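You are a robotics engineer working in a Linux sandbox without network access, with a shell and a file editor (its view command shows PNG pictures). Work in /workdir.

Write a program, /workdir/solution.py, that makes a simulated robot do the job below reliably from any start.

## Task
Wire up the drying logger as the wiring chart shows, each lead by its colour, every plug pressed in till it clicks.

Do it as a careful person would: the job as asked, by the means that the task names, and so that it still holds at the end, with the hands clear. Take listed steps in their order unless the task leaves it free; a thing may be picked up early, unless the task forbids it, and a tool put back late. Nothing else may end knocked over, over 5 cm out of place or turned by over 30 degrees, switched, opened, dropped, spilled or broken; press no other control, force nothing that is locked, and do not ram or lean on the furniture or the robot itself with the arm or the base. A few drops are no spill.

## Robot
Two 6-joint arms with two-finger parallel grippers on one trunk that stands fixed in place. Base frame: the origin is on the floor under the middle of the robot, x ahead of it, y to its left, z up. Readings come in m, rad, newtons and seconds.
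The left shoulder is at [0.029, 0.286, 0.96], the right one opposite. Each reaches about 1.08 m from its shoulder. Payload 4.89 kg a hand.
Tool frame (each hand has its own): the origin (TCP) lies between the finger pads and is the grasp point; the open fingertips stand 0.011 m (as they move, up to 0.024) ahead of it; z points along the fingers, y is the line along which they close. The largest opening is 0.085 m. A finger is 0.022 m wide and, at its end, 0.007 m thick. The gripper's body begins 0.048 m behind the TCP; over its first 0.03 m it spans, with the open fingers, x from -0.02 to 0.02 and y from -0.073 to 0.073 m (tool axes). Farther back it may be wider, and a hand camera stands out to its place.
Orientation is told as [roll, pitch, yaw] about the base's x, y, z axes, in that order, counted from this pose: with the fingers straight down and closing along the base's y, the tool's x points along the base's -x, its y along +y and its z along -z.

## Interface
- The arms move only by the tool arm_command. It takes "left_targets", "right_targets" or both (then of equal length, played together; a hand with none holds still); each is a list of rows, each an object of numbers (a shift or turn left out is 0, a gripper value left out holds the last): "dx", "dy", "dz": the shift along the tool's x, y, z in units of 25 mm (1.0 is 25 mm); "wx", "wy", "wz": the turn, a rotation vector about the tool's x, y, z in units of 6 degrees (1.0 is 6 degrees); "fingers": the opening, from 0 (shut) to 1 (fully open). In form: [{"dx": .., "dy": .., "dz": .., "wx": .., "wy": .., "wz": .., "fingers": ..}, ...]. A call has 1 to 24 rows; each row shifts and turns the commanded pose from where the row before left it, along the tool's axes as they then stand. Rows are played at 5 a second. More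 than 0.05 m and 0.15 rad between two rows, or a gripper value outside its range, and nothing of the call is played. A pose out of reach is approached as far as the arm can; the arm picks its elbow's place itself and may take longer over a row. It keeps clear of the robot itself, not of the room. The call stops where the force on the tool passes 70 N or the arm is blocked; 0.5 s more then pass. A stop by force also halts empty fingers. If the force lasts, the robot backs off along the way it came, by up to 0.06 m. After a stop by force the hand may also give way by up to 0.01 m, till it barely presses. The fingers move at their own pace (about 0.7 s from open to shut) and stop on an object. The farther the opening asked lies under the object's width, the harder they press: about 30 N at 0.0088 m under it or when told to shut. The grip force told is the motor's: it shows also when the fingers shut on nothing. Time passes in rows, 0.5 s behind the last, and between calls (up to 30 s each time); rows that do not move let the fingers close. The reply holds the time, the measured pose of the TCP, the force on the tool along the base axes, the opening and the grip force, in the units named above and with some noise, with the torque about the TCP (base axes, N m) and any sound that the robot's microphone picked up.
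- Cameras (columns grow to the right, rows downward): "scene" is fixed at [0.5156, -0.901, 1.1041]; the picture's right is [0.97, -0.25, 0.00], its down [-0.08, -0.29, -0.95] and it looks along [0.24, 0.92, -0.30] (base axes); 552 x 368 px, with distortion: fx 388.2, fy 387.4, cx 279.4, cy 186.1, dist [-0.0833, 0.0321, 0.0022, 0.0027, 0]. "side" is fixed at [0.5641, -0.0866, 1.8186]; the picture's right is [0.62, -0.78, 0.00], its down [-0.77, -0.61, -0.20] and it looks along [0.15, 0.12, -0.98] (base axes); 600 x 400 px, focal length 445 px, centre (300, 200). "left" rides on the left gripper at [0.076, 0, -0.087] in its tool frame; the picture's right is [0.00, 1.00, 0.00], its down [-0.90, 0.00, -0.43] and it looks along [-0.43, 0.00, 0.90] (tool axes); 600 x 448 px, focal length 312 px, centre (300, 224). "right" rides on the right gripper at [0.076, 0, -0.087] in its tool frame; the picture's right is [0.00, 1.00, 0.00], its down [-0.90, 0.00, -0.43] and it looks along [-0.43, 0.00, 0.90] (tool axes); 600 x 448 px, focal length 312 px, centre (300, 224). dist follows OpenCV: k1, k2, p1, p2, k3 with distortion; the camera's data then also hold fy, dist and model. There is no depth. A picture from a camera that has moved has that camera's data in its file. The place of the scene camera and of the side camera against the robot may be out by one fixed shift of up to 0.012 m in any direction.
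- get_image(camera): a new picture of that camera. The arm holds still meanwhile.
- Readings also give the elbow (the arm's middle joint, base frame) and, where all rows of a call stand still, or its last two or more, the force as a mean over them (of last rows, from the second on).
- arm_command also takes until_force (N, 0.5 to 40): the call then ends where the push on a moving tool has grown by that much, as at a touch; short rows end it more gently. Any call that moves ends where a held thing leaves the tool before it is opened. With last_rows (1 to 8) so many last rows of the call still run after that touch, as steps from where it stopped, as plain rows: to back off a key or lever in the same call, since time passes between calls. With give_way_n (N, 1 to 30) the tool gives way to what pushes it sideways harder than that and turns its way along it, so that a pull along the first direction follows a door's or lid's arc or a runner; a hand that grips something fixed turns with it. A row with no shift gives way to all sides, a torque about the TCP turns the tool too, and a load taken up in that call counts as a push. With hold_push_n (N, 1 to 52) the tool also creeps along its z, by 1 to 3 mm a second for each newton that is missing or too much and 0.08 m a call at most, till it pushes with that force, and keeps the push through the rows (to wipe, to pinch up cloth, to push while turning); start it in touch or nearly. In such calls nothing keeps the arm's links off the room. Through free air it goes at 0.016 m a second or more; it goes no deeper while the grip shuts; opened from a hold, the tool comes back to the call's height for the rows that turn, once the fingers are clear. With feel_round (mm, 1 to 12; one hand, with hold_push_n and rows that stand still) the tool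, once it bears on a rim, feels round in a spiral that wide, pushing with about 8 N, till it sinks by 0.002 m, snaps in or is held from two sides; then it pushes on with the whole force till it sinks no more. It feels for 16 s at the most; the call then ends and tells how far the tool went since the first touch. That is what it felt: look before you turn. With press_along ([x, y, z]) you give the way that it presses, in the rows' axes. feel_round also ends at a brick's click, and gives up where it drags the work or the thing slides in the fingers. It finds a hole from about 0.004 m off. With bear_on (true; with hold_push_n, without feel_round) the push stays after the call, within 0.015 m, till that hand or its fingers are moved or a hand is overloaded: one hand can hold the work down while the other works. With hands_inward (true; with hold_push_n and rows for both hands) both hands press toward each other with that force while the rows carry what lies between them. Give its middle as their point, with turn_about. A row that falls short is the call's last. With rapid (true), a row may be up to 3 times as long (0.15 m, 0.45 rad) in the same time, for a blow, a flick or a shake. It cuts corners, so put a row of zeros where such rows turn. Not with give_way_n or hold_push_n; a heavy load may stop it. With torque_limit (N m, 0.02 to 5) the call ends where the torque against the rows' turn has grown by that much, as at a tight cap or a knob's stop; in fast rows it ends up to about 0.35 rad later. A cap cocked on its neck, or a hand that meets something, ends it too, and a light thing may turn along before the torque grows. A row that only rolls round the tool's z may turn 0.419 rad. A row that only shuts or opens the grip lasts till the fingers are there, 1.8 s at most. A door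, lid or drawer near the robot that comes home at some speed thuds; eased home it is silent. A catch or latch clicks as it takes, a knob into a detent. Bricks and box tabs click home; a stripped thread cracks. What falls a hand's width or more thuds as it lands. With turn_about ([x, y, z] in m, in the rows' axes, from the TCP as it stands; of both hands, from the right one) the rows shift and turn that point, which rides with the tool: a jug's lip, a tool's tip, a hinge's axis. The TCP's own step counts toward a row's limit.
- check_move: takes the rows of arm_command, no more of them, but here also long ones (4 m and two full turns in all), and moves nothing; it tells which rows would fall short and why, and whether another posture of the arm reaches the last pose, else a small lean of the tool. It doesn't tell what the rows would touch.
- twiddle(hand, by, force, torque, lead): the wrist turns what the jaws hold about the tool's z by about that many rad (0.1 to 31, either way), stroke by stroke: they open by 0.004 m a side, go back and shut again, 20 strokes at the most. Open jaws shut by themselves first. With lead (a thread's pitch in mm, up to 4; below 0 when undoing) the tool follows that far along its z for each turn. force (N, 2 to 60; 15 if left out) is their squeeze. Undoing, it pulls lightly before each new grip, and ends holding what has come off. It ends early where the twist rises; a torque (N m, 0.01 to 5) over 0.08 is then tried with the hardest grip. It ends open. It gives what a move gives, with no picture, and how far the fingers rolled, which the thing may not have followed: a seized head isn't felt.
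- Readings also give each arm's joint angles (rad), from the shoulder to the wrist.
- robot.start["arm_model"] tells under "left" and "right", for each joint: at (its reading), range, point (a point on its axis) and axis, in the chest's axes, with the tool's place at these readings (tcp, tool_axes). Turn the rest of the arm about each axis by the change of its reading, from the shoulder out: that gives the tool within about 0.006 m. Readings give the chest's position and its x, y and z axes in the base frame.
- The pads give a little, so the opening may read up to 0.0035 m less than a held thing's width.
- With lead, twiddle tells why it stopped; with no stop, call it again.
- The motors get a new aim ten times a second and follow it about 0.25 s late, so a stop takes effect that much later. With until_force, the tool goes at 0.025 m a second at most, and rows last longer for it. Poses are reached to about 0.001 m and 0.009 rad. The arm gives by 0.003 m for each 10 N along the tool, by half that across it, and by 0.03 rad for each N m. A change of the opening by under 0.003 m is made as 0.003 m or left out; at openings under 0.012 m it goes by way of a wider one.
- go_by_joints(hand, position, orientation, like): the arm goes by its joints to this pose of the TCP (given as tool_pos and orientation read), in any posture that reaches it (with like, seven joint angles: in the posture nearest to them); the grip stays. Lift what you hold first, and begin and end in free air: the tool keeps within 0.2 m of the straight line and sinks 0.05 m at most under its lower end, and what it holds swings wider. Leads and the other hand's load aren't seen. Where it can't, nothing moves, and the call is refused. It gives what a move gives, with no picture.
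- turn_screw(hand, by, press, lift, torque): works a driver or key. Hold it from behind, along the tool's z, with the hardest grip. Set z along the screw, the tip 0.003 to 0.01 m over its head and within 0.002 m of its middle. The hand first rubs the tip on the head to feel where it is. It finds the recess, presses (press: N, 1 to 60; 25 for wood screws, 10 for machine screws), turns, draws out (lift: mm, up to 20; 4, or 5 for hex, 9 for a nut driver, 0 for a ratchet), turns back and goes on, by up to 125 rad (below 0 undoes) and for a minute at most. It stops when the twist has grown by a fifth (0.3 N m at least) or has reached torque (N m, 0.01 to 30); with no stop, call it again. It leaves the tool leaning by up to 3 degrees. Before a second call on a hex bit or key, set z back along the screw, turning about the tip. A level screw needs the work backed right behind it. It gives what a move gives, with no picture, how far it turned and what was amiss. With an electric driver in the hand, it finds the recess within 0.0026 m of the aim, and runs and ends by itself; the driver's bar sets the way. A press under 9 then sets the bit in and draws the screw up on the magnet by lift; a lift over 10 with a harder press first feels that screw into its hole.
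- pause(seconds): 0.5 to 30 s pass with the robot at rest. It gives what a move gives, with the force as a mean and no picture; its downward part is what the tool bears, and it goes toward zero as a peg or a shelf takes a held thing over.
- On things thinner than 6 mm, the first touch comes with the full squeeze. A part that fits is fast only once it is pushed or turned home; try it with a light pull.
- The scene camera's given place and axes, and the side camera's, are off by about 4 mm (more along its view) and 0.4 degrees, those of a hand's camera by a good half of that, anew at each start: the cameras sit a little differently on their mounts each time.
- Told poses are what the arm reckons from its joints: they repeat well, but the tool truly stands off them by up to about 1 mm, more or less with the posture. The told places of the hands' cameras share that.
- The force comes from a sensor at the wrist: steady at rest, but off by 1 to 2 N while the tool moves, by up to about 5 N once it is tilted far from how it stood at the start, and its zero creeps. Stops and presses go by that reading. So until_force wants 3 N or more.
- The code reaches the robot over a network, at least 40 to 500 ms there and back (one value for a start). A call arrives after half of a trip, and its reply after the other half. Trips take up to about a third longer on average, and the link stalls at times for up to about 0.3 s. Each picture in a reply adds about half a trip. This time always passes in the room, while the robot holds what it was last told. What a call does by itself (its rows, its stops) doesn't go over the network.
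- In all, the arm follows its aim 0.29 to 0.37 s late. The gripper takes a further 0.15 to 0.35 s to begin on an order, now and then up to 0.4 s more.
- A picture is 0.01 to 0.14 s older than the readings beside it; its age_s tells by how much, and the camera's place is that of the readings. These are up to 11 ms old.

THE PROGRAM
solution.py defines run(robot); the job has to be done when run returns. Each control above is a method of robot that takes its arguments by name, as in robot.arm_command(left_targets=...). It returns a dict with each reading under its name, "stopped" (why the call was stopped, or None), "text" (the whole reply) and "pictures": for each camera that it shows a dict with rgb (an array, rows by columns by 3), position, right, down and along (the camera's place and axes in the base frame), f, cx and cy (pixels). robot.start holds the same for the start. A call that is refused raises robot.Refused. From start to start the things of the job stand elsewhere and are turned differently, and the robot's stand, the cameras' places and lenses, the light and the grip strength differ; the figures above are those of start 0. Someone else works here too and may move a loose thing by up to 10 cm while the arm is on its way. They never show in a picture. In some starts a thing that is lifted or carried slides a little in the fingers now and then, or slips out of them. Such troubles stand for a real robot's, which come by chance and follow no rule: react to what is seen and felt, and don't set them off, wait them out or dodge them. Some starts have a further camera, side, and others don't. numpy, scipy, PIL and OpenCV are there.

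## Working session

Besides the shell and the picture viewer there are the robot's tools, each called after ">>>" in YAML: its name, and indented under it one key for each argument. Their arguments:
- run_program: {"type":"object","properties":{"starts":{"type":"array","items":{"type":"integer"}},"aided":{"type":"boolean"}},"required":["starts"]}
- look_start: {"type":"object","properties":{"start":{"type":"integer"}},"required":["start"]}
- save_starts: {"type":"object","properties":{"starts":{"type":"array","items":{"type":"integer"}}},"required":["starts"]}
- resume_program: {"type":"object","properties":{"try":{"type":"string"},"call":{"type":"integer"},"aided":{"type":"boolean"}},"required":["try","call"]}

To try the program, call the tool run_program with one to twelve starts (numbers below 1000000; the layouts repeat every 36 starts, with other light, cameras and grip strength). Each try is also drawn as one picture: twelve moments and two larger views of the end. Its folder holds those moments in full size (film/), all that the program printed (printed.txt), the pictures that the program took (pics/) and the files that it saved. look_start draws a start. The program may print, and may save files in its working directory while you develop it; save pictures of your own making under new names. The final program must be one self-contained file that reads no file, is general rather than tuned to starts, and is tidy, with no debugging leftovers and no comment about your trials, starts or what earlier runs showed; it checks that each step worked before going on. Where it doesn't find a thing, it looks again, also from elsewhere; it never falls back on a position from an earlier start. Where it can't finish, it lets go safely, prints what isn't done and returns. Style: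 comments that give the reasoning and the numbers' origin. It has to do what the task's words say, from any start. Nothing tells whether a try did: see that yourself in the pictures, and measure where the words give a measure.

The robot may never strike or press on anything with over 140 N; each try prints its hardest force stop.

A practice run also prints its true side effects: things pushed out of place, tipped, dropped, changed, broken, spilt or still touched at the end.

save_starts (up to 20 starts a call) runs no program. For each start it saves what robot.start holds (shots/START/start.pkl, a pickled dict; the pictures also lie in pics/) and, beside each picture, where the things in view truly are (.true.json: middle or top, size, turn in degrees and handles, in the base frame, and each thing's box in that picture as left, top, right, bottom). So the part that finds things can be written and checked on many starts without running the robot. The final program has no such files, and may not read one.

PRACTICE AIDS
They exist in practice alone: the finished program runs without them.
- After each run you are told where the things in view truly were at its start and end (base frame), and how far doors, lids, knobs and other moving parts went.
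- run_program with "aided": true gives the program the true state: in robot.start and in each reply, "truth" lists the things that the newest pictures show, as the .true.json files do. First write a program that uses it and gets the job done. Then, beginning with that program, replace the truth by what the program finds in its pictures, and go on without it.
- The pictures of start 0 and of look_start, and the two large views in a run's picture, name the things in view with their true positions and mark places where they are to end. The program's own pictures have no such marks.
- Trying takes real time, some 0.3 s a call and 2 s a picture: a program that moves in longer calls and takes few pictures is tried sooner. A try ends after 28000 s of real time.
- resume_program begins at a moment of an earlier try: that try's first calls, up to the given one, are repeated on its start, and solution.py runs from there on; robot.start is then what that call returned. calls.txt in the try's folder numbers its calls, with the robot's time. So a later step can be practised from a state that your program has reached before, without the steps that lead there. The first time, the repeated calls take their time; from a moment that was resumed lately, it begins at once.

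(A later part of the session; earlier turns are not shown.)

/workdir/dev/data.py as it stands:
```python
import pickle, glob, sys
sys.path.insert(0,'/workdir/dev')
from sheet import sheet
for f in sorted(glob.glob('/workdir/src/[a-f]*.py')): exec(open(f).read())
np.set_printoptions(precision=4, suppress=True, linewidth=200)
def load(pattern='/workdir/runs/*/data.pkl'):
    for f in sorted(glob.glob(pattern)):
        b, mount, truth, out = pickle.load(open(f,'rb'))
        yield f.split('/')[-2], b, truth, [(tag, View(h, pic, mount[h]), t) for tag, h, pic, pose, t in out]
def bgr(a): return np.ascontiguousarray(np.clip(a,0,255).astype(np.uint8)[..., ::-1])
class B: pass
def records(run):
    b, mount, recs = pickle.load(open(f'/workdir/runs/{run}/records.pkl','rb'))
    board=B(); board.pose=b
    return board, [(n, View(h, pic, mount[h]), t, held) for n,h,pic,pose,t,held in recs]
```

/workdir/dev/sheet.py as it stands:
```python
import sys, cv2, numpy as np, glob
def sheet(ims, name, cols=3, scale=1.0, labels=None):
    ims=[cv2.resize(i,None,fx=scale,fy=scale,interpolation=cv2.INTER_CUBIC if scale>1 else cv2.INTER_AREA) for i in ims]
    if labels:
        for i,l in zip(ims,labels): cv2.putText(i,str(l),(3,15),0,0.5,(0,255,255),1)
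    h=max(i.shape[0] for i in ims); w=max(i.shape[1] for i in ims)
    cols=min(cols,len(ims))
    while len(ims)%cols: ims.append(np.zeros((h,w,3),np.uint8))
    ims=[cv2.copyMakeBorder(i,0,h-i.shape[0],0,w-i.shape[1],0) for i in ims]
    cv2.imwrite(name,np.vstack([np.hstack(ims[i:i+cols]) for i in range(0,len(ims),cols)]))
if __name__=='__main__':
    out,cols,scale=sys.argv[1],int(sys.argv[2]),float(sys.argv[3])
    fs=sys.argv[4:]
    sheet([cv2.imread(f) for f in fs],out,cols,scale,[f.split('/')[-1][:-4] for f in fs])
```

>>> run_program:
  starts: [264,268,269,253,274,295,302,315,320,333,346,359]
  aided: false

```text
start 264: the program ran to its end; ended at 693 s after 374 calls; force stops 0; side effects: none; picture: runs/039_start264/film.png
truly, at the start (base frame, m): green lead middle [0.707, 0.22, 0.743]; green plug middle [0.825, 0.209, 0.746], turned -109.0 degrees; green plug middle [0.806, 0.156, 0.746], turned -109.0 degrees; blue lead middle [0.65, 0.35, 0.743]; blue plug middle [0.767, 0.359, 0.746], turned -100.0 degrees; blue plug middle [0.758, 0.304, 0.746], turned -100.0 degrees; white lead middle [0.714, 0.026, 0.744]; white plug middle [0.804, 0.1, 0.746], turned -63.0 degrees; white plug middle [0.83, 0.051, 0.746], turned -65.0 degrees; yellow lead middle [0.625, -0.248, 0.742]; yellow plug middle [0.743, -0.262, 0.746], turned -111.0 degrees; yellow plug middle [0.723, -0.314, 0.746], turned -111.0 degrees; red lead middle [0.664, -0.088, 0.744]; red plug middle [0.776, -0.092, 0.746], turned -107.0 degrees; red plug middle [0.77, -0.146, 0.746], turned -104.0 degrees
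truly, at the end (base frame, m): green lead middle [0.863, 0.223, 0.796]; green plug middle [0.885, 0.33, 0.797], turned 83.0 degrees; green plug middle [0.885, 0.115, 0.801], turned 102.0 degrees; blue lead middle [0.861, 0.1, 0.795]; blue plug middle [0.885, 0.215, 0.797], turned 87.0 degrees; blue plug middle [0.885, 0.001, 0.801], turned 102.0 degrees; white lead middle [0.858, -0.064, 0.798]; white plug middle [0.885, 0.039, 0.801], turned 79.0 degrees; white plug middle [0.885, -0.16, 0.797], turned 100.0 degrees; yellow lead middle [0.862, -0.134, 0.793]; yellow plug middle [0.885, -0.037, 0.801], turned 81.0 degrees; yellow plug middle [0.885, -0.255, 0.797], turned 100.0 degrees; red lead middle [0.867, -0.212, 0.807]; red plug middle [0.885, -0.075, 0.801], turned 72.0 degrees; red plug middle [0.885, -0.35, 0.797], turned 99.0 degrees
All ten plugs clicked home.

start 268: the program ran to its end; ended at 911 s after 399 calls; force stops 0; side effects: none; picture: runs/039_start268/film.png
truly, at the start (base frame, m): green lead middle [0.652, 0.135, 0.745]; green plug middle [0.771, 0.166, 0.746], turned -85.0 degrees; green plug middle [0.763, 0.103, 0.747], turned -98.0 degrees; blue lead middle [0.627, 0.231, 0.743]; blue plug middle [0.713, 0.311, 0.746], turned -60.0 degrees; blue plug middle [0.74, 0.262, 0.746], turned -61.0 degrees; white lead middle [0.683, 0.061, 0.743]; white plug middle [0.799, 0.041, 0.746], turned -113.0 degrees; white plug middle [0.777, -0.01, 0.746], turned -113.0 degrees; yellow lead middle [0.702, -0.282, 0.743]; yellow plug middle [0.817, -0.255, 0.746], turned -91.0 degrees; yellow plug middle [0.816, -0.311, 0.746], turned -91.0 degrees; red lead middle [0.634, -0.119, 0.743]; red plug middle [0.752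, -0.113, 0.746], turned -101.0 degrees; red plug middle [0.742, -0.168, 0.746], turned -101.0 degrees
truly, at the end (base frame, m): green lead middle [0.86, 0.224, 0.796]; green plug middle [0.885, 0.33, 0.797], turned 72.0 degrees; green plug middle [0.885, 0.115, 0.801], turned 102.0 degrees; blue lead middle [0.86, 0.109, 0.798]; blue plug middle [0.885, 0.215, 0.797], turned 85.0 degrees; blue plug middle [0.885, 0.001, 0.801], turned 102.0 degrees; white lead middle [0.858, -0.053, 0.794]; white plug middle [0.885, 0.039, 0.801], turned 82.0 degrees; white plug middle [0.885, -0.16, 0.797], turned 102.0 degrees; yellow lead middle [0.862, -0.137, 0.792]; yellow plug middle [0.885, -0.037, 0.801], turned 81.0 degrees; yellow plug middle [0.885, -0.255, 0.797], turned 102.0 degrees; red lead middle [0.868, -0.212, 0.807]; red plug middle [0.885, -0.075, 0.801], turned 80.0 degrees; red plug middle [0.885, -0.35, 0.797], turned 100.0 degrees
All ten plugs clicked home.

start 269: the program ran to its end; ended at 796 s after 421 calls; force stops 0; side effects: none; picture: runs/039_start269/film.png
truly, at the start (base frame, m): green lead middle [0.689, 0.09, 0.743]; green plug middle [0.795, 0.142, 0.746], turned -78.0 degrees; green plug middle [0.806, 0.088, 0.746], turned -80.0 degrees; blue lead middle [0.669, 0.369, 0.743]; blue plug middle [0.786, 0.385, 0.746], turned -96.0 degrees; blue plug middle [0.78, 0.329, 0.746], turned -96.0 degrees; white lead middle [0.656, -0.017, 0.745]; white plug middle [0.758, 0.029, 0.746], turned -83.0 degrees; white plug middle [0.779, -0.023, 0.746], turned -77.0 degrees; yellow lead middle [0.659, -0.265, 0.743]; yellow plug middle [0.777, -0.256, 0.746], turned -99.0 degrees; yellow plug middle [0.768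, -0.311, 0.746], turned -99.0 degrees; red lead middle [0.639, -0.11, 0.743]; red plug middle [0.755, -0.091, 0.746], turned -92.0 degrees; red plug middle [0.752, -0.146, 0.746], turned -95.0 degrees
truly, at the end (base frame, m): green lead middle [0.868, 0.22, 0.796]; green plug middle [0.885, 0.33, 0.797], turned 81.0 degrees; green plug middle [0.885, 0.115, 0.801], turned 102.0 degrees; blue lead middle [0.868, 0.097, 0.799]; blue plug middle [0.885, 0.215, 0.797], turned 83.0 degrees; blue plug middle [0.885, 0.001, 0.801], turned 101.0 degrees; white lead middle [0.857, -0.058, 0.796]; white plug middle [0.885, 0.039, 0.801], turned 82.0 degrees; white plug middle [0.885, -0.16, 0.797], turned 105.0 degrees; yellow lead middle [0.862, -0.136, 0.792]; yellow plug middle [0.885, -0.037, 0.801], turned 85.0 degrees; yellow plug middle [0.885, -0.255, 0.797], turned 100.0 degrees; red lead middle [0.865, -0.213, 0.811]; red plug middle [0.885, -0.075, 0.801], turned 82.0 degrees; red plug middle [0.885, -0.35, 0.797], turned 99.0 degrees
All ten plugs clicked home.

start 253: the program ran to its end; ended at 596 s after 315 calls; force stops 0; side effects: none; picture: runs/039_start253/film.png
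truly, at the start (base frame, m): green lead middle [0.684, 0.167, 0.743]; green plug middle [0.802, 0.164, 0.746], turned -106.0 degrees; green plug middle [0.787, 0.11, 0.746], turned -106.0 degrees; blue lead middle [0.646, 0.314, 0.743]; blue plug middle [0.763, 0.33, 0.746], turned -96.0 degrees; blue plug middle [0.757, 0.274, 0.746], turned -96.0 degrees; white lead middle [0.665, -0.053, 0.743]; white plug middle [0.782, -0.036, 0.746], turned -96.0 degrees; white plug middle [0.776, -0.092, 0.746], turned -96.0 degrees; yellow lead middle [0.7, -0.351, 0.743]; yellow plug middle [0.815, -0.325, 0.746], turned -91.0 degrees; yellow plug middle [0.813, -0.381, 0.746], turned -91.0 degrees; red lead middle [0.632, -0.187, 0.742]; red plug middle [0.743, -0.147, 0.746], turned -84.0 degrees; red plug middle [0.749, -0.203, 0.746], turned -84.0 degrees
truly, at the end (base frame, m): green lead middle [0.86, 0.221, 0.796]; green plug middle [0.885, 0.33, 0.797], turned 81.0 degrees; green plug middle [0.885, 0.115, 0.801], turned 104.0 degrees; blue lead middle [0.858, 0.11, 0.8]; blue plug middle [0.885, 0.215, 0.797], turned 83.0 degrees; blue plug middle [0.885, 0.001, 0.801], turned 105.0 degrees; white lead middle [0.859, -0.058, 0.793]; white plug middle [0.885, 0.039, 0.801], turned 82.0 degrees; white plug middle [0.885, -0.16, 0.797], turned 103.0 degrees; yellow lead middle [0.862, -0.132, 0.793]; yellow plug middle [0.885, -0.037, 0.801], turned 80.0 degrees; yellow plug middle [0.885, -0.255, 0.797], turned 104.0 degrees; red lead middle [0.866, -0.212, 0.81]; red plug middle [0.885, -0.075, 0.801], turned 81.0 degrees; red plug middle [0.885, -0.35, 0.797], turned 102.0 degrees
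All ten plugs clicked home.

start 274: the program ran to its end; ended at 1456 s after 646 calls; force stops 0; side effects: none; picture: runs/039_start274/film.png
truly, at the start (base frame, m): green lead middle [0.675, 0.221, 0.744]; green plug middle [0.793, 0.223, 0.746], turned -102.0 degrees; green plug middle [0.781, 0.168, 0.746], turned -104.0 degrees; blue lead middle [0.712, 0.31, 0.743]; blue plug middle [0.823, 0.352, 0.746], turned -83.0 degrees; blue plug middle [0.828, 0.297, 0.746], turned -85.0 degrees; white lead middle [0.708, 0.007, 0.743]; white plug middle [0.811, 0.063, 0.746], turned -75.0 degrees; white plug middle [0.826, 0.009, 0.746], turned -75.0 degrees; yellow lead middle [0.681, -0.404, 0.743]; yellow plug middle [0.765, -0.321, 0.746], turned -59.0 degrees; yellow plug middle [0.794, -0.369, 0.746], turned -59.0 degrees; red lead middle [0.606, -0.153, 0.742]; red plug middle [0.71, -0.097, 0.746], turned -75.0 degrees; red plug middle [0.724, -0.151, 0.746], turned -75.0 degrees
truly, at the end (base frame, m): green lead middle [0.862, 0.223, 0.796]; green plug middle [0.885, 0.33, 0.797], turned 82.0 degrees; green plug middle [0.885, 0.115, 0.801], turned 104.0 degrees; blue lead middle [0.86, 0.104, 0.801]; blue plug middle [0.885, 0.215, 0.797], turned 81.0 degrees; blue plug middle [0.885, 0.001, 0.801], turned 104.0 degrees; white lead middle [0.856, -0.045, 0.801]; white plug middle [0.885, 0.039, 0.801], turned 83.0 degrees; white plug middle [0.885, -0.16, 0.797], turned 105.0 degrees; yellow lead middle [0.638, -0.32, 0.743]; yellow plug middle [0.713, -0.264, 0.747], turned -88.0 degrees; yellow plug middle [0.789, -0.366, 0.747], turned -103.0 degrees; red lead middle [0.864, -0.211, 0.811]; red plug middle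 [0.885, -0.075, 0.801], turned 80.0 degrees; red plug middle [0.885, -0.35, 0.797], turned 105.0 degrees
Trying again: a red plug is not where it was.
Trying again: a red plug is not where it was.
Trying again: a red plug is not where it was.
Trying again: a yellow plug is not where it was.
Trying again: a yellow plug is not where it was.
Trying again: a yellow plug is not where it was.
Trying again: a yellow plug is not where it was.
Trying again: a red plug is not where it was.
Trying again: a yellow plug is not where it was.
Trying again: a red plug is not where it was.
Trying again: a yellow plug is not where it was.
Trying again: a red plug is not where it was.
Trying again: a yellow plug is not where it was.
Trying again: a red plug is not where it was.
Trying again: a yellow plug is not where it was.
Trying again: a red plug is not where it was.
Trying again: a yellow plug is not where it was.
Trying again: a red plug is not where it was.
Trying again: a yellow plug is not where it was.
Trying again: a red plug is not where it was.
Trying again: a yellow plug is not where it was.
Trying again: a red plug is not where it was.
Trying again: a yellow plug is not where it was.
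Trying again: a yellow plug is not where it was.
Trying again: a yellow plug is not where it was.
Trying again: a yellow plug is not where it was.
Trying again: a yellow plug is not where it was.
Trying again: a yellow plug is not where it was.
Trying again: a yellow plug is not where it was.
Trying again: a yellow plug is not where it was.
Trying again: a yellow plug is not where it was.
Trying again: a yellow plug is not where it was.
Trying again: a yellow plug is not where it was.
Not done: the yellow lead's plug in OUT 1; the yellow lead's plug in FAN.

start 295: the program ran to its end; ended at 740 s after 345 calls; force stops 0; side effects: none; picture: runs/039_start295/film.png
truly, at the start (base frame, m): green lead middle [0.673, 0.107, 0.743]; green plug middle [0.786, 0.137, 0.746], turned -89.0 degrees; green plug middle [0.788, 0.082, 0.746], turned -89.0 degrees; blue lead middle [0.674, 0.295, 0.743]; blue plug middle [0.787, 0.329, 0.746], turned -87.0 degrees; blue plug middle [0.79, 0.273, 0.746], turned -87.0 degrees; white lead middle [0.678, -0.105, 0.743]; white plug middle [0.76, -0.02, 0.746], turned -57.0 degrees; white plug middle [0.79, -0.067, 0.746], turned -57.0 degrees; yellow lead middle [0.646, -0.381, 0.743]; yellow plug middle [0.719, -0.288, 0.746], turned -52.0 degrees; yellow plug middle [0.753, -0.332, 0.746], turned -52.0 degrees; red lead middle [0.701, -0.227, 0.743]; red plug middle [0.802, -0.173, 0.746], turned -70.0 degrees; red plug middle [0.821, -0.225, 0.746], turned -70.0 degrees
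truly, at the end (base frame, m): green lead middle [0.86, 0.221, 0.797]; green plug middle [0.885, 0.33, 0.797], turned 80.0 degrees; green plug middle [0.885, 0.115, 0.801], turned 103.0 degrees; blue lead middle [0.867, 0.106, 0.799]; blue plug middle [0.885, 0.215, 0.797], turned 83.0 degrees; blue plug middle [0.885, 0.001, 0.801], turned 103.0 degrees; white lead middle [0.858, -0.046, 0.8]; white plug middle [0.885, 0.039, 0.801], turned 81.0 degrees; white plug middle [0.885, -0.16, 0.797], turned 100.0 degrees; yellow lead middle [0.86, -0.148, 0.799]; yellow plug middle [0.885, -0.037, 0.801], turned 78.0 degrees; yellow plug middle [0.885, -0.255, 0.797], turned 103.0 degrees; red lead middle [0.87, -0.21, 0.81]; red plug middle [0.885, -0.075, 0.801], turned 84.0 degrees; red plug middle [0.885, -0.35, 0.797], turned 100.0 degrees
All ten plugs clicked home.

start 302: the program ran to its end; ended at 617 s after 300 calls; force stops 0; side effects: none; picture: runs/039_start302/film.png
truly, at the start (base frame, m): green lead middle [0.643, 0.165, 0.743]; green plug middle [0.759, 0.141, 0.746], turned -115.0 degrees; green plug middle [0.735, 0.091, 0.746], turned -115.0 degrees; blue lead middle [0.67, 0.273, 0.744]; blue plug middle [0.782, 0.312, 0.746], turned -84.0 degrees; blue plug middle [0.787, 0.255, 0.746], turned -84.0 degrees; white lead middle [0.698, -0.046, 0.743]; white plug middle [0.816, -0.041, 0.746], turned -102.0 degrees; white plug middle [0.804, -0.096, 0.746], turned -102.0 degrees; yellow lead middle [0.593, -0.359, 0.741]; yellow plug middle [0.683, -0.282, 0.746], turned -63.0 degrees; yellow plug middle [0.708, -0.332, 0.746], turned -63.0 degrees; red lead middle [0.666, -0.199, 0.743]; red plug middle [0.769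, -0.141, 0.746], turned -74.0 degrees; red plug middle [0.784, -0.195, 0.746], turned -74.0 degrees
truly, at the end (base frame, m): green lead middle [0.861, 0.222, 0.796]; green plug middle [0.885, 0.33, 0.797], turned 82.0 degrees; green plug middle [0.885, 0.115, 0.801], turned 103.0 degrees; blue lead middle [0.86, 0.108, 0.797]; blue plug middle [0.885, 0.215, 0.797], turned 83.0 degrees; blue plug middle [0.885, 0.001, 0.801], turned 105.0 degrees; white lead middle [0.861, -0.057, 0.793]; white plug middle [0.885, 0.039, 0.801], turned 81.0 degrees; white plug middle [0.885, -0.16, 0.797], turned 100.0 degrees; yellow lead middle [0.857, -0.145, 0.799]; yellow plug middle [0.885, -0.037, 0.801], turned 77.0 degrees; yellow plug middle [0.885, -0.255, 0.797], turned 104.0 degrees; red lead middle [0.868, -0.213, 0.808]; red plug middle [0.885, -0.075, 0.801], turned 80.0 degrees; red plug middle [0.885, -0.35, 0.797], turned 99.0 degrees
All ten plugs clicked home.

start 315: the program ran to its end; ended at 607 s after 303 calls; force stops 0; side effects: none; picture: runs/039_start315/film.png
truly, at the start (base frame, m): green lead middle [0.698, 0.131, 0.743]; green plug middle [0.814, 0.153, 0.746], turned -93.0 degrees; green plug middle [0.811, 0.097, 0.746], turned -93.0 degrees; blue lead middle [0.673, 0.309, 0.743]; blue plug middle [0.785, 0.344, 0.746], turned -86.0 degrees; blue plug middle [0.789, 0.288, 0.746], turned -86.0 degrees; white lead middle [0.705, -0.075, 0.743]; white plug middle [0.814, -0.031, 0.746], turned -82.0 degrees; white plug middle [0.822, -0.086, 0.746], turned -82.0 degrees; yellow lead middle [0.592, -0.261, 0.74]; yellow plug middle [0.708, -0.252, 0.746], turned -103.0 degrees; yellow plug middle [0.701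, -0.309, 0.746], turned -99.0 degrees; red lead middle [0.603, -0.163, 0.743]; red plug middle [0.706, -0.106, 0.747], turned -74.0 degrees; red plug middle [0.72, -0.16, 0.746], turned -78.0 degrees
truly, at the end (base frame, m): green lead middle [0.863, 0.219, 0.797]; green plug middle [0.885, 0.33, 0.797], turned 84.0 degrees; green plug middle [0.885, 0.115, 0.801], turned 104.0 degrees; blue lead middle [0.86, 0.1, 0.794]; blue plug middle [0.885, 0.215, 0.797], turned 82.0 degrees; blue plug middle [0.885, 0.001, 0.801], turned 105.0 degrees; white lead middle [0.855, -0.061, 0.797]; white plug middle [0.885, 0.039, 0.801], turned 81.0 degrees; white plug middle [0.885, -0.16, 0.797], turned 103.0 degrees; yellow lead middle [0.853, -0.145, 0.801]; yellow plug middle [0.885, -0.037, 0.801], turned 72.0 degrees; yellow plug middle [0.885, -0.255, 0.797], turned 105.0 degrees; red lead middle [0.866, -0.212, 0.809]; red plug middle [0.885, -0.075, 0.801], turned 83.0 degrees; red plug middle [0.885, -0.35, 0.797], turned 108.0 degrees
All ten plugs clicked home.

start 320: the program ran to its end; ended at 742 s after 336 calls; force stops 0; side effects: none; picture: runs/039_start320/film.png
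truly, at the start (base frame, m): green lead middle [0.679, 0.098, 0.743]; green plug middle [0.758, 0.186, 0.746], turned -55.0 degrees; green plug middle [0.789, 0.14, 0.746], turned -55.0 degrees; blue lead middle [0.62, 0.26, 0.742]; blue plug middle [0.724, 0.316, 0.746], turned -76.0 degrees; blue plug middle [0.737, 0.262, 0.746], turned -76.0 degrees; white lead middle [0.712, -0.025, 0.743]; white plug middle [0.809, 0.042, 0.746], turned -69.0 degrees; white plug middle [0.829, -0.01, 0.746], turned -69.0 degrees; yellow lead middle [0.695, -0.269, 0.743]; yellow plug middle [0.813, -0.274, 0.746], turned -106.0 degrees; yellow plug middle [0.797, -0.328, 0.746], turned -106.0 degrees; red lead middle [0.671, -0.234, 0.743]; red plug middle [0.749, -0.145, 0.746], turned -55.0 degrees; red plug middle [0.781, -0.191, 0.746], turned -55.0 degrees
truly, at the end (base frame, m): green lead middle [0.866, 0.217, 0.797]; green plug middle [0.885, 0.33, 0.797], turned 82.0 degrees; green plug middle [0.885, 0.115, 0.801], turned 104.0 degrees; blue lead middle [0.861, 0.108, 0.797]; blue plug middle [0.885, 0.215, 0.797], turned 82.0 degrees; blue plug middle [0.885, 0.001, 0.801], turned 104.0 degrees; white lead middle [0.859, -0.05, 0.792]; white plug middle [0.885, 0.039, 0.801], turned 83.0 degrees; white plug middle [0.885, -0.16, 0.797], turned 104.0 degrees; yellow lead middle [0.859, -0.135, 0.793]; yellow plug middle [0.885, -0.037, 0.801], turned 80.0 degrees; yellow plug middle [0.885, -0.255, 0.797], turned 106.0 degrees; red lead middle [0.865, -0.212, 0.811]; red plug middle [0.885, -0.075, 0.801], turned 82.0 degrees; red plug middle [0.885, -0.35, 0.797], turned 104.0 degrees
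All ten plugs clicked home.

start 333: the program ran to its end; ended at 680 s after 329 calls; force stops 0; side effects: none; picture: runs/039_start333/film.png
truly, at the start (base frame, m): green lead middle [0.666, 0.051, 0.743]; green plug middle [0.74, 0.143, 0.746], turned -53.0 degrees; green plug middle [0.774, 0.098, 0.746], turned -54.0 degrees; blue lead middle [0.595, 0.281, 0.741]; blue plug middle [0.71, 0.308, 0.746], turned -90.0 degrees; blue plug middle [0.71, 0.253, 0.746], turned -90.0 degrees; white lead middle [0.672, -0.022, 0.744]; white plug middle [0.786, 0.011, 0.746], turned -82.0 degrees; white plug middle [0.787, -0.04, 0.746], turned -88.0 degrees; yellow lead middle [0.594, -0.284, 0.74]; yellow plug middle [0.709, -0.259, 0.746], turned -91.0 degrees; yellow plug middle [0.708, -0.314, 0.746], turned -91.0 degrees; red lead middle [0.71, -0.172, 0.743]; red plug middle [0.827, -0.187, 0.746], turned -111.0 degrees; red plug middle [0.807, -0.239, 0.746], turned -111.0 degrees
truly, at the end (base frame, m): green lead middle [0.862, 0.223, 0.796]; green plug middle [0.885, 0.33, 0.797], turned 81.0 degrees; green plug middle [0.885, 0.115, 0.801], turned 102.0 degrees; blue lead middle [0.862, 0.108, 0.797]; blue plug middle [0.885, 0.215, 0.797], turned 82.0 degrees; blue plug middle [0.885, 0.001, 0.801], turned 106.0 degrees; white lead middle [0.857, -0.054, 0.792]; white plug middle [0.885, 0.039, 0.801], turned 67.0 degrees; white plug middle [0.885, -0.16, 0.797], turned 100.0 degrees; yellow lead middle [0.857, -0.145, 0.799]; yellow plug middle [0.885, -0.037, 0.801], turned 72.0 degrees; yellow plug middle [0.885, -0.255, 0.797], turned 101.0 degrees; red lead middle [0.869, -0.212, 0.807]; red plug middle [0.885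, -0.075, 0.801], turned 81.0 degrees; red plug middle [0.885, -0.35, 0.797], turned 99.0 degrees
All ten plugs clicked home.

start 346: the program ran to its end; ended at 770 s after 375 calls; force stops 0; side effects: none; picture: runs/039_start346/film.png
truly, at the start (base frame, m): green lead middle [0.675, 0.221, 0.744]; green plug middle [0.793, 0.223, 0.746], turned -102.0 degrees; green plug middle [0.781, 0.168, 0.746], turned -104.0 degrees; blue lead middle [0.712, 0.31, 0.743]; blue plug middle [0.823, 0.352, 0.746], turned -83.0 degrees; blue plug middle [0.828, 0.297, 0.746], turned -85.0 degrees; white lead middle [0.708, 0.007, 0.743]; white plug middle [0.811, 0.063, 0.746], turned -75.0 degrees; white plug middle [0.826, 0.009, 0.746], turned -75.0 degrees; yellow lead middle [0.681, -0.404, 0.743]; yellow plug middle [0.765, -0.321, 0.746], turned -59.0 degrees; yellow plug middle [0.794, -0.369, 0.746], turned -59.0 degrees; red lead middle [0.606, -0.153, 0.742]; red plug middle [0.71, -0.097, 0.746], turned -75.0 degrees; red plug middle [0.724, -0.151, 0.746], turned -75.0 degrees
truly, at the end (base frame, m): green lead middle [0.864, 0.223, 0.796]; green plug middle [0.885, 0.33, 0.797], turned 83.0 degrees; green plug middle [0.885, 0.115, 0.801], turned 101.0 degrees; blue lead middle [0.86, 0.108, 0.797]; blue plug middle [0.885, 0.215, 0.797], turned 85.0 degrees; blue plug middle [0.885, 0.001, 0.801], turned 104.0 degrees; white lead middle [0.859, -0.055, 0.793]; white plug middle [0.885, 0.039, 0.801], turned 84.0 degrees; white plug middle [0.885, -0.16, 0.797], turned 105.0 degrees; yellow lead middle [0.859, -0.144, 0.799]; yellow plug middle [0.885, -0.037, 0.801], turned 83.0 degrees; yellow plug middle [0.885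, -0.255, 0.797], turned 100.0 degrees; red lead middle [0.865, -0.211, 0.809]; red plug middle [0.885, -0.075, 0.801], turned 74.0 degrees; red plug middle [0.885, -0.35, 0.797], turned 106.0 degrees
All ten plugs clicked home.

start 359: the program ran to its end; ended at 695 s after 353 calls; force stops 0; side effects: none; picture: runs/039_start359/film.png
truly, at the start (base frame, m): green lead middle [0.703, 0.14, 0.743]; green plug middle [0.801, 0.204, 0.747], turned -73.0 degrees; green plug middle [0.823, 0.15, 0.746], turned -72.0 degrees; blue lead middle [0.704, 0.21, 0.744]; blue plug middle [0.78, 0.299, 0.746], turned -53.0 degrees; blue plug middle [0.814, 0.255, 0.746], turned -55.0 degrees; white lead middle [0.689, 0.011, 0.743]; white plug middle [0.803, 0.041, 0.746], turned -89.0 degrees; white plug middle [0.804, -0.015, 0.746], turned -89.0 degrees; yellow lead middle [0.679, -0.353, 0.743]; yellow plug middle [0.793, -0.324, 0.746], turned -90.0 degrees; yellow plug middle [0.793, -0.38, 0.746], turned -90.0 degrees; red lead middle [0.658, -0.203, 0.743]; red plug middle [0.74, -0.118, 0.746], turned -57.0 degrees; red plug middle [0.77, -0.165, 0.746], turned -57.0 degrees
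truly, at the end (base frame, m): green lead middle [0.862, 0.223, 0.796]; green plug middle [0.885, 0.33, 0.797], turned 82.0 degrees; green plug middle [0.885, 0.115, 0.801], turned 101.0 degrees; blue lead middle [0.862, 0.101, 0.794]; blue plug middle [0.885, 0.215, 0.797], turned 83.0 degrees; blue plug middle [0.885, 0.001, 0.801], turned 103.0 degrees; white lead middle [0.856, -0.06, 0.796]; white plug middle [0.885, 0.039, 0.801], turned 82.0 degrees; white plug middle [0.885, -0.16, 0.797], turned 105.0 degrees; yellow lead middle [0.856, -0.146, 0.8]; yellow plug middle [0.885, -0.037, 0.801], turned 79.0 degrees; yellow plug middle [0.885, -0.255, 0.797], turned 103.0 degrees; red lead middle [0.865, -0.212, 0.81]; red plug middle [0.885, -0.075, 0.801], turned 81.0 degrees; red plug middle [0.885, -0.35, 0.797], turned 99.0 degrees
All ten plugs clicked home.
```

View /workdir/runs/039_start274/film.png

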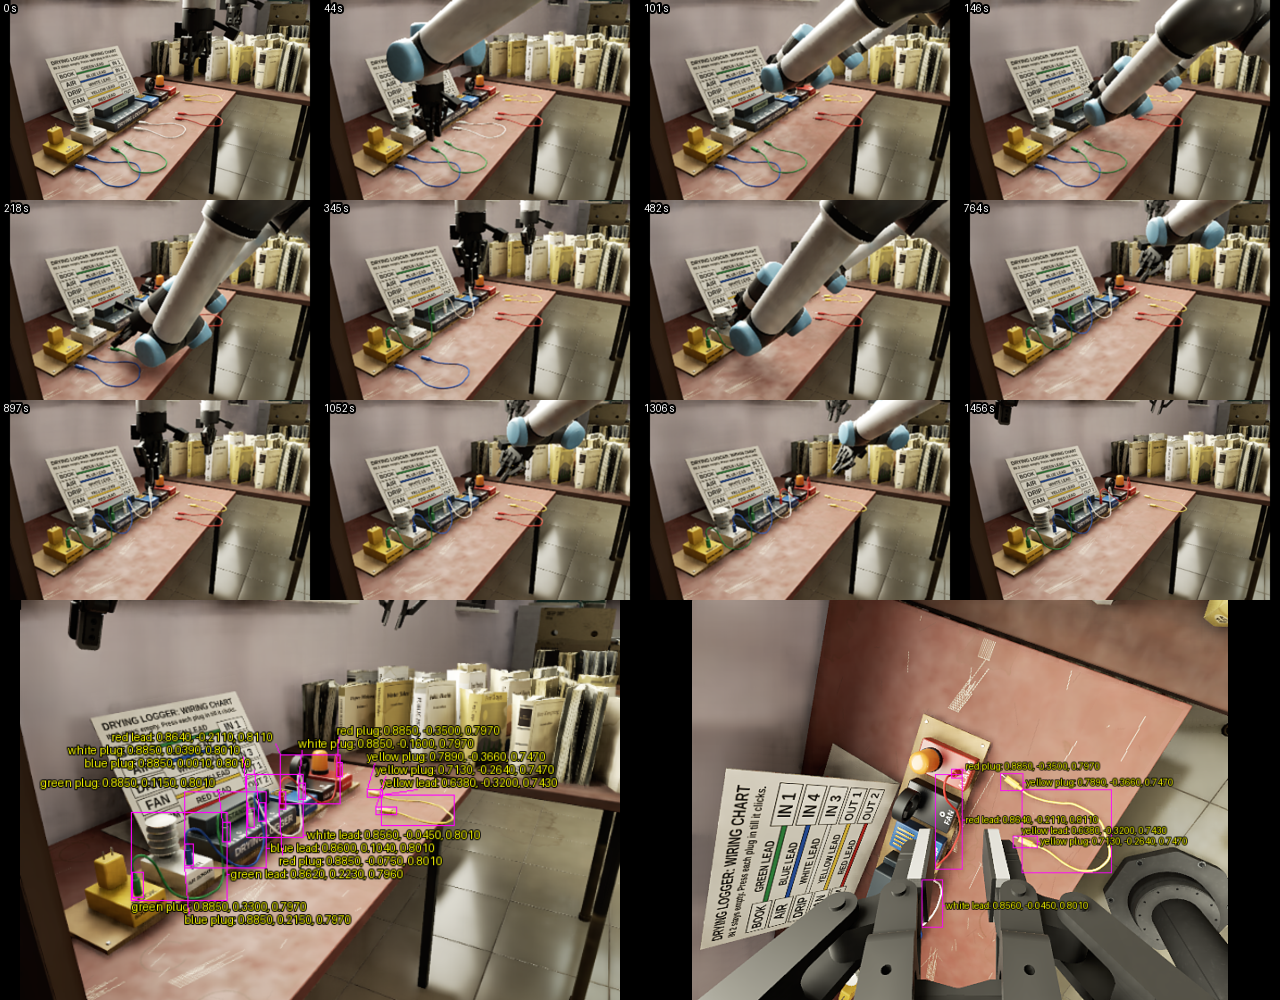

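```bash
cd /workdir && cp solution.py dev/final_v3.py && cp -r src dev/src_v6 && ls runs/039_start274 && ls runs/039_start274/pics | grep png | tr '\n' ' ' | head -c 5000; echo; head -c 1500 runs/039_start274/calls.txt; echo; cat dev/fake.py | head -80; cat dev/t_plugs.py | head -60
```

```text
calls.txt
film
film.png
pics
printed.txt
solution.py
000_left.png 000_right.png 000_scene.png 000_side.png 002_left.png 003_right.png 006_left.png 007_right.png 009_left.png 010_right.png 013_left.png 014_right.png 018_left.png 019_right.png 023_left.png 024_right.png 027_left.png 028_right.png 031_left.png 033_left.png 036_left.png 040_right.png 052_left.png 065_right.png 066_left.png 107_left.png 108_right.png 110_left.png 111_right.png 114_left.png 116_left.png 120_right.png 130_left.png 142_right.png 143_left.png 181_left.png 182_right.png 184_left.png 185_right.png 187_left.png 198_left.png 199_right.png 201_left.png 202_right.png 204_left.png 214_left.png 215_right.png 217_left.png 218_right.png 222_right.png 232_left.png 243_right.png 244_left.png 279_left.png 280_right.png 283_left.png 284_right.png 287_left.png 290_left.png 291_right.png 293_left.png 294_right.png 298_left.png 301_left.png 302_right.png 304_left.png 305_right.png 308_left.png 312_left.png 313_right.png 315_left.png 316_right.png 318_right.png 328_left.png 329_right.png 331_left.png 332_right.png 335_left.png 338_left.png 339_right.png 341_left.png 342_right.png 346_left.png 349_left.png 350_right.png 352_left.png 353_right.png 356_left.png 360_left.png 361_right.png 363_left.png 364_right.png 367_left.png 370_left.png 371_right.png 373_left.png 374_right.png 378_left.png 381_left.png 382_right.png 384_left.png 385_right.png 388_left.png 391_left.png 392_right.png 394_left.png 395_right.png 399_left.png 402_left.png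 403_right.png 405_left.png 406_right.png 409_left.png 412_left.png 413_right.png 415_left.png 417_right.png 420_left.png 423_left.png 424_right.png 426_left.png 427_right.png 430_left.png 434_left.png 435_right.png 437_left.png 438_right.png 441_left.png 444_left.png 445_right.png 447_left.png 448_right.png 451_left.png 455_left.png 456_right.png 458_left.png 459_right.png 462_left.png 465_left.png 466_right.png 468_left.png 469_right.png 472_left.png 476_left.png 477_right.png 479_left.png 480_right.png 483_left.png 486_left.png 487_right.png 489_left.png 490_right.png 493_left.png 496_left.png 497_right.png 500_left.png 501_right.png 504_left.png 507_left.png 508_right.png 510_left.png 511_right.png 514_left.png 517_left.png 518_right.png 520_left.png 521_right.png 525_left.png 528_left.png 529_right.png 531_left.png 532_right.png 535_left.png 538_left.png 539_right.png 541_left.png 542_right.png 545_left.png 555_right.png 565_left.png 566_right.png 604_left.png 605_right.png 607_left.png 608_right.png 612_left.png 615_left.png 616_right.png 618_left.png 619_right.png 622_left.png 625_left.png 626_right.png 628_left.png 629_right.png 632_left.png 635_left.png 636_right.png 638_left.png 639_right.png 643_left.png 646_left.png 647_right.png 649_left.png 650_right.png 653_left.png 656_left.png 657_right.png 659_left.png 660_right.png 663_left.png 666_left.png 667_right.png 669_left.png 670_right.png 674_left.png 677_left.png 678_right.png 680_left.png 681_right.png 684_left.png 687_left.png 688_right.png 690_left.png 691_right.png 694_left.png 697_left.png 698_right.png 700_left.png 701_right.png 705_left.png 
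1 2.2 s arm_command
2 2.6 s get_image
3 3.0 s get_image
4 5.2 s arm_command
5 5.5 s get_image
6 6.0 s get_image
7 8.8 s arm_command
8 9.2 s get_image
9 9.7 s get_image
10 12.1 s arm_command
11 12.4 s get_image
12 12.9 s get_image
13 19.0 s arm_command
14 21.6 s arm_command
15 21.9 s get_image
16 22.5 s get_image
17 29.6 s arm_command
18 32.6 s arm_command
19 32.9 s get_image
20 33.4 s get_image
21 35.4 s arm_command
22 35.7 s get_image
23 36.2 s get_image
24 43.8 s arm_command
25 44.1 s get_image
26 46.9 s arm_command
27 47.3 s get_image
28 50.0 s arm_command
29 50.3 s get_image
30 57.1 s arm_command
31 58.6 s arm_command
32 59.0 s get_image
33 61.4 s arm_command
34 63.4 s arm_command
35 65.9 s arm_command
36 67.2 s arm_command
37 68.8 s arm_command
38 70.5 s arm_command
39 72.9 s arm_command
40 77.2 s arm_command
41 77.5 s get_image
42 79.8 s arm_command
43 81.9 s arm_command
44 84.8 s arm_command
45 86.1 s arm_command
46 87.9 s arm_command
47 89.5 s arm_command
48 95.5 s arm_command
49 98.9 s arm_command
50 100.7 s arm_command
51 101.0 s get_image
52 101.6 s get_image
53 103.6 s arm_command
54 104.8 s arm_command
55 108.4 s arm_command
56 110.0 s arm_command
57 113.0 s arm_command
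58 115.4 s arm_command
59 116.6 s arm_command
60 120.3 s arm_command
61 122.0 s arm_command
62 125.2 s arm_command
63 127.6 s arm_command
64 129.2 s arm_command
65 130.8 s arm_command
66 132.4 s arm_command
67 134.0 s arm_command
68 135.6 s arm_command
69 137.9 s arm_command
70 139.5 s arm_command
"""Kinematic stand-in: checks reach, room and arm gaps along all paths for all layouts."""
import glob, json, sys, pickle
for f in sorted(glob.glob('/workdir/src/*.py')): exec(open(f).read())
np.set_printoptions(precision=3, suppress=True, linewidth=200)
VERB='-v' in sys.argv
def log(*a):
    if VERB: print(*a)
Plug.__repr__ = lambda p: f'{p.colour[0]}({p.centre[0]:.3f},{p.centre[1]:.3f})@{np.degrees(p.azimuth):.0f}'
class FakeArms(Arms):
    def __init__(s, start, job):
        s.job=job; s.aim={h:np.r_[start[h+'_tool_pos'],0,0,0] for h in SIDE}; s.w={h:.085 for h in SIDE}; s.reading={'stopped':None,'clock':0,'left_grip_force':0,'right_grip_force':0}; s.worst=(1,''); s.bad=set(); s.rows=0; s.clicks=0
    def pose(s,h): return s.aim[h][:3].copy(), axes_of(s.aim[h])
    def force(s,h): return np.zeros(3)
    def opening(s,h): return s.w[h]
    def grip(s,hands,o):
        for h in hands: s.w[h]=o or .0128
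    def nudge(s,h,shift,*a,**k): s.clicks+=1; s.aim[h]=s.aim[h]+np.r_[np.array(shift)*(.44 if shift[2]>-.01 else .78),0,0,0]
    def go(s,*legs,pace=.04,**k):
        steps=[{h:within_reach(h,a) for h,a in st.items()} for st in s.path(legs)]; fr=sys._getframe(1); names=[]; s.rows+=len(s.path(legs,pace))+4
        while fr and len(names)<4: names.append(fr.f_code.co_name); fr=fr.f_back
        tag='<'.join(n for n in names if n!='move')
        for st in steps[1:]:
            P={h:Posture(h,st[h]) for h in SIDE}
            g=P['left'].gap(P['right'])
            if g<s.worst[0]: s.worst=(round(g,3),tag)
            for h in SIDE:
                if P[h].stretch>.812 or P[h].bend<.3 or abs(P[h].roll)>ROLL_LIMIT+1e-6: s.bad.add((tag,h,'reach' if P[h].stretch>.812 else 'bend' if P[h].bend<.3 else 'roll'))
                elif not s.job.fits_room(P[h]) and 'enter' not in tag and 'back_off' not in tag and 'press' not in tag and not ('carry' in tag and st[h][2]<.9): s.bad.add((tag,h,'room'))
        s.aim=steps[-1]; return True
class FakeTable:
    def __init__(s,plugs): s.plugs=plugs
    def is_free(s,c): return True
    def crowding(s,*a): return 0
    def clutter(s,*a): return 0
    def shows(s,*a): return False
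    def centroid(s,c): return np.mean([p.centre-0.1*heading(p.azimuth) for p in s.plugs[c]],0)
class R:
    n=0
    def pause(s,**k): pass
class Fake(Job):
    def __init__(s,n,jit):
        start=pickle.load(open(f'/workdir/shots/{n}/start.pkl','rb'))
        t=json.load(open(glob.glob(f'/workdir/shots/{n}/pics/*scene*.true.json')[0])); t=t if isinstance(t,list) else t.get('things',t)
        s.robot=R(); s.board=Board(); s.board.pose=np.array([.885,{0:-.03,15:-.08}.get(n,.02),.74,0]); s.arms=FakeArms(start,s)
        s.held, s.taken_at, s.entered, s.plugged = {}, {}, set(), set(); s.clicked=set(); s.singled=[]; s.free_force={h:np.zeros(3) for h in SIDE}; s.tries=dict.fromkeys(COLOURS,0); s.mishaps=dict.fromkeys(COLOURS,0); s.rng=np.random.default_rng(n+jit)
        s.P={}
        for c in COLOURS:
            d=np.r_[s.rng.uniform(-.05,0),s.rng.uniform(-.09,.09),0]*(jit>0)
            s.P[c]=[Plug(c,np.array(x['centre'])+d,wrap(deg(x['yaw']+90))) for x in t if x['name']==c+' plug']
            for p in s.P[c]: p.centre[0]=max(p.centre[0],.66)
        s.shifts=0; s.lay=0
    def survey(s): s.arms.aim={h:np.array([.8,.14*k,.85,0,LEAN,np.pi*k]) for h,k in SIDE.items()}
    def overview(s):
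        s.travel(s.mirrored(-.245,.22,.29)); s.travel(s.mirrored(-.12,.22,.29))
        s.table=FakeTable({c:s.P[c] for c in COLOURS if s.open_sockets(c)})
    def enter(s,hand,socket): s.move({hand:s.over(hand,socket-0.009*UP)})
    def shift(s,plug,goal):
        super().shift(plug,goal); plug.azimuth+=.37*wrap(goal.azimuth-plug.azimuth)+plug.offset(goal.centre)[1]/.3+s.rng.normal()*deg(8); plug.centre=goal.centre; s.shifts+=1
    def wire_askew(s,hand,plug,aim,goal):
        super().wire_askew(hand,plug,aim,goal); s.lay+=1; s.P[plug.colour]=[p for p in s.P[plug.colour] if p is not plug]
    def sight(s,hand,plug,reach):
        s.cur=plug.colour
        p=Plug(plug.colour,plug.centre,plug.azimuth)
        if OTHER[hand] in s.held:
            q=min(s.P[p.colour],key=lambda q:np.linalg.norm(q.centre-p.centre))
            p.azimuth=q.azimuth+(deg(85)*SIDE[hand]-q.azimuth)*(1-np.exp(-max(np.linalg.norm(s.arms.point(OTHER[hand],CORNER)-p.centre)-.06,0)/.16))
        return p, s.table
    def look(s,h): return None
    def spy(s,*a): pass
    def show(s,*a): pass
find_ring=lambda *a:None
if __name__=='__main__':
    jit=int(sys.argv[1]); ns=[int(a) for a in sys.argv[2:] if a!='-v'] or range(36)
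    import collections; bad=collections.Counter(); out=[]
    for n in ns:
        j=Fake(n,jit); j.do()
        for b in j.arms.bad: bad[b]+=1
        if j.arms.worst[0]<.012 or len(j.plugged)<10 or j.lay: print(n,'wired',len(j.plugged),'shifts',j.shifts,'lay',j.lay,'gap',j.arms.worst)
        out.append((j.shifts,j.arms.rows))
    print(np.mean(out,0)); [print(k,v) for k,v in bad.items()]
from data import *
import time
def tp(truth,c): return [(np.array(t['centre'])-0.002*heading(deg(t['yaw']+90)),deg(t['yaw']+90)) for t in truth if t['name']==c+' plug']
class B: pass
errs=[]
for name,b,truth,vs in load():
    board=B(); board.pose=b
    t0=time.time()
    T=Table([v for tag,v,t in vs if tag=='over'],board)
    line=name[4:]
    for c in COLOURS:
        ps=T.plugs(c); tr=tp(truth,c); line+=' |'+c[0]
        for p in ps[:3]:
            q=min(tr,key=lambda q:np.linalg.norm(q[0]-p.centre)); d=(p.centre-q[0])*1000
            ok=np.linalg.norm(d[:2])<6
            if ok: errs.append((d@heading(q[1]),d@heading(q[1]+np.pi/2),np.degrees(wrap(p.azimuth-q[1]))))
            line+=f' {"" if ok else "x"}{p.score/p.level:.2f}/{p.level:.2f}'
    print(line,f'{time.time()-t0:.1f}s')
errs=np.array(errs); print(len(errs),errs.mean(0),errs.std(0),np.abs(errs).max(0))
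```

```bash
cd /workdir && python3 -c "
from PIL import Image
names=['287_left','298_left','308_left','318_right','335_left','346_left','356_left','694_left','690_left']
W=Image.new('RGB',(1800,1344))
for i,n in enumerate(names):
    W.paste(Image.open(f'runs/039_start274/pics/{n}.png').convert('RGB'),(i%3*600,i//3*448))
W.save('v/f274.png')"; cat dev/data.py dev/collect.py dev/t_decide.py dev/base.py | head -150; cat runs/039_start274/pics/335_left.json
```

```text
import pickle, glob, sys
sys.path.insert(0,'/workdir/dev')
from sheet import sheet
for f in sorted(glob.glob('/workdir/src/[a-f]*.py')): exec(open(f).read())
np.set_printoptions(precision=4, suppress=True, linewidth=200)
def load(pattern='/workdir/runs/*/data.pkl'):
    for f in sorted(glob.glob(pattern)):
        b, mount, truth, out = pickle.load(open(f,'rb'))
        yield f.split('/')[-2], b, truth, [(tag, View(h, pic, mount[h]), t) for tag, h, pic, pose, t in out]
def bgr(a): return np.ascontiguousarray(np.clip(a,0,255).astype(np.uint8)[..., ::-1])
class B: pass
def records(run):
    b, mount, recs = pickle.load(open(f'/workdir/runs/{run}/records.pkl','rb'))
    board=B(); board.pose=b
    return board, [(n, View(h, pic, mount[h]), t, held) for n,h,pic,pose,t,held in recs]

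import pickle, traceback
def as_plug(t): return Plug(t['name'][:-5], np.array(t['centre']) - 0.002 * heading(deg(t['yaw'] + 90)), wrap(deg(t['yaw'] + 90)))
def run(robot):
    global log
    log = lambda *a: None
    j = Job(robot); out = []
    def snap(h, tag):
        j.look(h); out.append((tag, h, j.reply['pictures'][h], j.arms.pose(h), j.reply['truth']))
    j.survey()
    b = j.board.pose
    truth = robot.get_image(camera='scene')['truth']
    plugs = sorted([as_plug(t) for t in truth if 'plug' in t['name']], key=lambda p: -p.centre[1])
    for k in (0, 2, 3):
        goals = {}
        for h, p in (('left', plugs[k]), ('right', plugs[9 - k])):
            for d in sorted(range(-60, 61, 5), key=abs):
                aim = j.slant_grip(h, Plug(p.colour, p.centre, p.azimuth + deg(d)), 0)
                if aim is not None: goals[h] = raised(aim, 0.05); break
        if len(goals) == 2 and Posture('left', goals['left']).gap(Posture('right', goals['right'])) > 0.05:
            j.travel(goals)
            for h in SIDE: snap(h, 'close')
    j.travel({h: np.array([b[0] - 0.175, b[1] - 0.03 + 0.22 * s, b[2] + 0.275, 0, 0, 0]) for h, s in SIDE.items()})
    for h in SIDE: snap(h, 'over')
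    pickle.dump((b, j.board.mount, truth, out), open('data.pkl', 'wb'))
"""Replays the overview pictures of logged steps through decide()."""
import sys,re,pickle,glob
args=sys.argv[1:]; sys.argv=['x']; exec(open('/workdir/dev/fake.py').read().split("class FakeArms")[0])
def used(rec,pose,n):
    rs=[r for r in rec if r[0]<=n]
    first=max(i for i,r in enumerate(rs) if r[1]=='left' and abs(r[3][0][2]-pose[2]-.29)<.005 and abs(r[3][0][0]-pose[0]+.245)<.005)
    return rs[first:]
def job_at(folder, k):
    pose,mount,rec=pickle.load(open(folder+'/records.pkl','rb')); L=open(folder+'/log.txt').read()
    n=[int(x) for x in re.findall(r'step at call (\d+)',L)][k]
    loose=re.findall(r"'(\w+)': \[",re.findall(r'plugs (\{.*?\]\})',L)[k])
    j=Job.__new__(Job); j.board=Board(); j.board.pose,j.board.mount=pose,mount
    j.plugged={s for c in COLOURS if c not in loose for s in CHART[c].values()}; j.tries=dict.fromkeys(COLOURS,0); j.mishaps=dict(j.tries); j.singled=[]
    use=used(rec,pose,n)
    far=[r for r in use if r[3][0][2]>pose[2]+.2]
    j.table=Table([View(r[1],r[2],mount[r[1]]) for r in far],j.board,loose); j.left=None
    for r in use[len(far):]:
        pl=j.table.meetings(.28); pl=pl[pl[:,0]<pose[0]+STRIP]
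        if len(pl): j.table.sharpen(View(r[1],r[2],mount[r[1]]),pl[0])
    j.left=len(j.table.meetings(.28))
    return j
if __name__=='__main__':
    for a in args:
        f,ks=a.split(':')
        for folder in sorted(glob.glob('/workdir/runs/'+f)):
            for k in map(int,ks.split(',')):
                j=job_at(folder,k); c,act=j.decide()
                print(folder[-8:],k,'left',j.left,'covered',[c[0] for c in j.table.plugs if len(j.table.plugs[c])==2 and not j.table.is_free(c)],'hooks',j.crossings([c for c in j.table.plugs if len(j.table.plugs[c])==2 and not j.table.is_free(c)])[:1],act.func.__name__,*act.args)
import numpy as np, cv2, pickle
from scipy.spatial.transform import Rotation as Rot
R0 = np.diag([-1., 1., -1.])
def rot(axis, a):
    axis = np.asarray(axis, float)
    return Rot.from_rotvec(axis / np.linalg.norm(axis) * a).as_matrix()
def from_rpy(o): return Rot.from_euler('xyz', o).as_matrix() @ R0
def to_rpy(R): return Rot.from_matrix(R @ R0).as_euler('xyz')
def tool(az, tilt, roll=0.):
    """tilt from vertical toward azimuth az; roll about tool z (0: camera under/behind)"""
    return rot([0,0,1], az) @ rot([0,1,0], -tilt) @ R0 @ rot([0,0,1], roll)
class Kin:
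    def __init__(s, start, side):
        m = start['arm_model'][side]
        s.idx = [0,1,3,4,5,6]
        s.at = np.array(m['at'])[s.idx]; s.rng = np.array(m['range'])[s.idx]
        c = np.array(start['chest position'])
        s.pt = np.array(m['point'])[s.idx] + c; s.ax = np.array(m['axis'])[s.idx]
        s.ax /= np.linalg.norm(s.ax, axis=1)[:, None]
        s.tcp = np.array(m['tcp']) + c; s.R = Rot.from_matrix(np.array(m['tool_axes']).T).as_matrix()
    def fk(s, q):
        R = np.eye(3); t = np.zeros(3); pts = []; axs = []
        for p, a, d in zip(s.pt, s.ax, q - s.at):
            pts.append(R @ p + t); axs.append(R @ a)
            Q = rot(a, d); t = t + R @ (p - Q @ p); R = R @ Q
        return R @ s.tcp + t, R @ s.R, np.array(pts), np.array(axs)
    def ik(s, p, R, q):
        q = np.array(q, float)
        for _ in range(80):
            P, Q, pts, axs = s.fk(q)
            e = np.r_[p - P, 0.3 * Rot.from_matrix(R @ Q.T).as_rotvec()]
            if np.linalg.norm(e) < 1e-5: return q
            J = np.vstack([np.cross(axs, P - pts).T, 0.3 * axs.T])
            d = J.T @ np.linalg.solve(J @ J.T + 1e-5 * np.eye(6), e)
            q += d * min(1, 0.3 / np.abs(d).max())
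        return None
class Bot:
    def __init__(s, robot):
        s.r = robot; s.last = dict(robot.start); s.n = 0
    def pose(s, h): return np.array(s.last[h + '_tool_pos']), from_rpy(s.last[h + '_orientation'])
    def rows(s, h, p, R, fingers=None, step=0.04, turn=0.13, via=None):
        p0, Ra = s.pose(h); out = []
        rv = Rot.from_matrix(Ra.T @ R).as_rotvec()
        n = max(1, int(np.ceil(max(np.linalg.norm(p - p0) / step, np.linalg.norm(rv) / turn))))
        for i in range(n):
            Ri = Ra @ Rot.from_rotvec(rv * i / n).as_matrix()
            d = Ri.T @ (p - p0) / n / 0.025; w = np.degrees(rv / n) / 6
            row = dict(dx=d[0], dy=d[1], dz=d[2], wx=w[0], wy=w[1], wz=w[2])
            row = {k: float(v) for k, v in row.items()}
            if fingers is not None: row['fingers'] = fingers
            out.append(row)
        return out
    def cmd(s, h, rows, **kw):
        for i in range(0, len(rows), 24):
            r = s.r.arm_command(**{h + '_targets': rows[i:i + 24]}, **kw)
            s.last.update(r)
            if r['stopped']: print('stopped', r['stopped']); break
        return r
    def move(s, h, p, R, fingers=None, step=0.04, turn=0.13, **kw):
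        p = np.array(p, float)
        r = s.cmd(h, s.rows(h, p, R, fingers, step, turn), **kw)
        P, Q = s.pose(h)
        print(h, 'err mm', np.round((P - p) * 1000, 1), 'deg', np.round(np.degrees(Rot.from_matrix(Q @ R.T).as_rotvec()), 2), 'q', r[h + '_joint angles'], 'F', r[h + '_ft_force'], 't', r['clock'])
        return r
    def pic(s, cam, name=None):
        r = s.r.get_image(camera=cam); s.last.update({k: v for k, v in r.items() if k != 'pictures'})
        if name: pickle.dump(r, open(name + '.pkl', 'wb'))
        return r['pictures'][cam]
    def path(s, h, poses, fingers=None, step=0.04, turn=0.13):
        p0, Ra = s.pose(h); out = []
        for p, R in poses:
            p = np.array(p, float)
            rv = Rot.from_matrix(Ra.T @ R).as_rotvec()
            n = max(1, int(np.ceil(max(np.linalg.norm(p - p0) / step, np.linalg.norm(rv) / turn))))
            for i in range(n):
                Ri = Ra @ Rot.from_rotvec(rv * i / n).as_matrix()
                d = Ri.T @ (p - p0) / n / 0.025; w = np.degrees(rv / n) / 6
                row = {k: float(v) for k, v in dict(dx=d[0], dy=d[1], dz=d[2], wx=w[0], wy=w[1], wz=w[2]).items()}
                if fingers is not None: row['fingers'] = fingers
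                out.append(row)
            p0, Ra = p, R
        r = s.cmd(h, out)
{"position": [0.6152, -0.2651, 0.9394], "right": [-0.0031, -1.0, -0.0031], "down": [-0.942, 0.0039, -0.3355], "along": [0.3355, 0.0019, -0.942], "f": 311.5, "cx": 300.0, "cy": 224.0, "age_s": 0.013}
```

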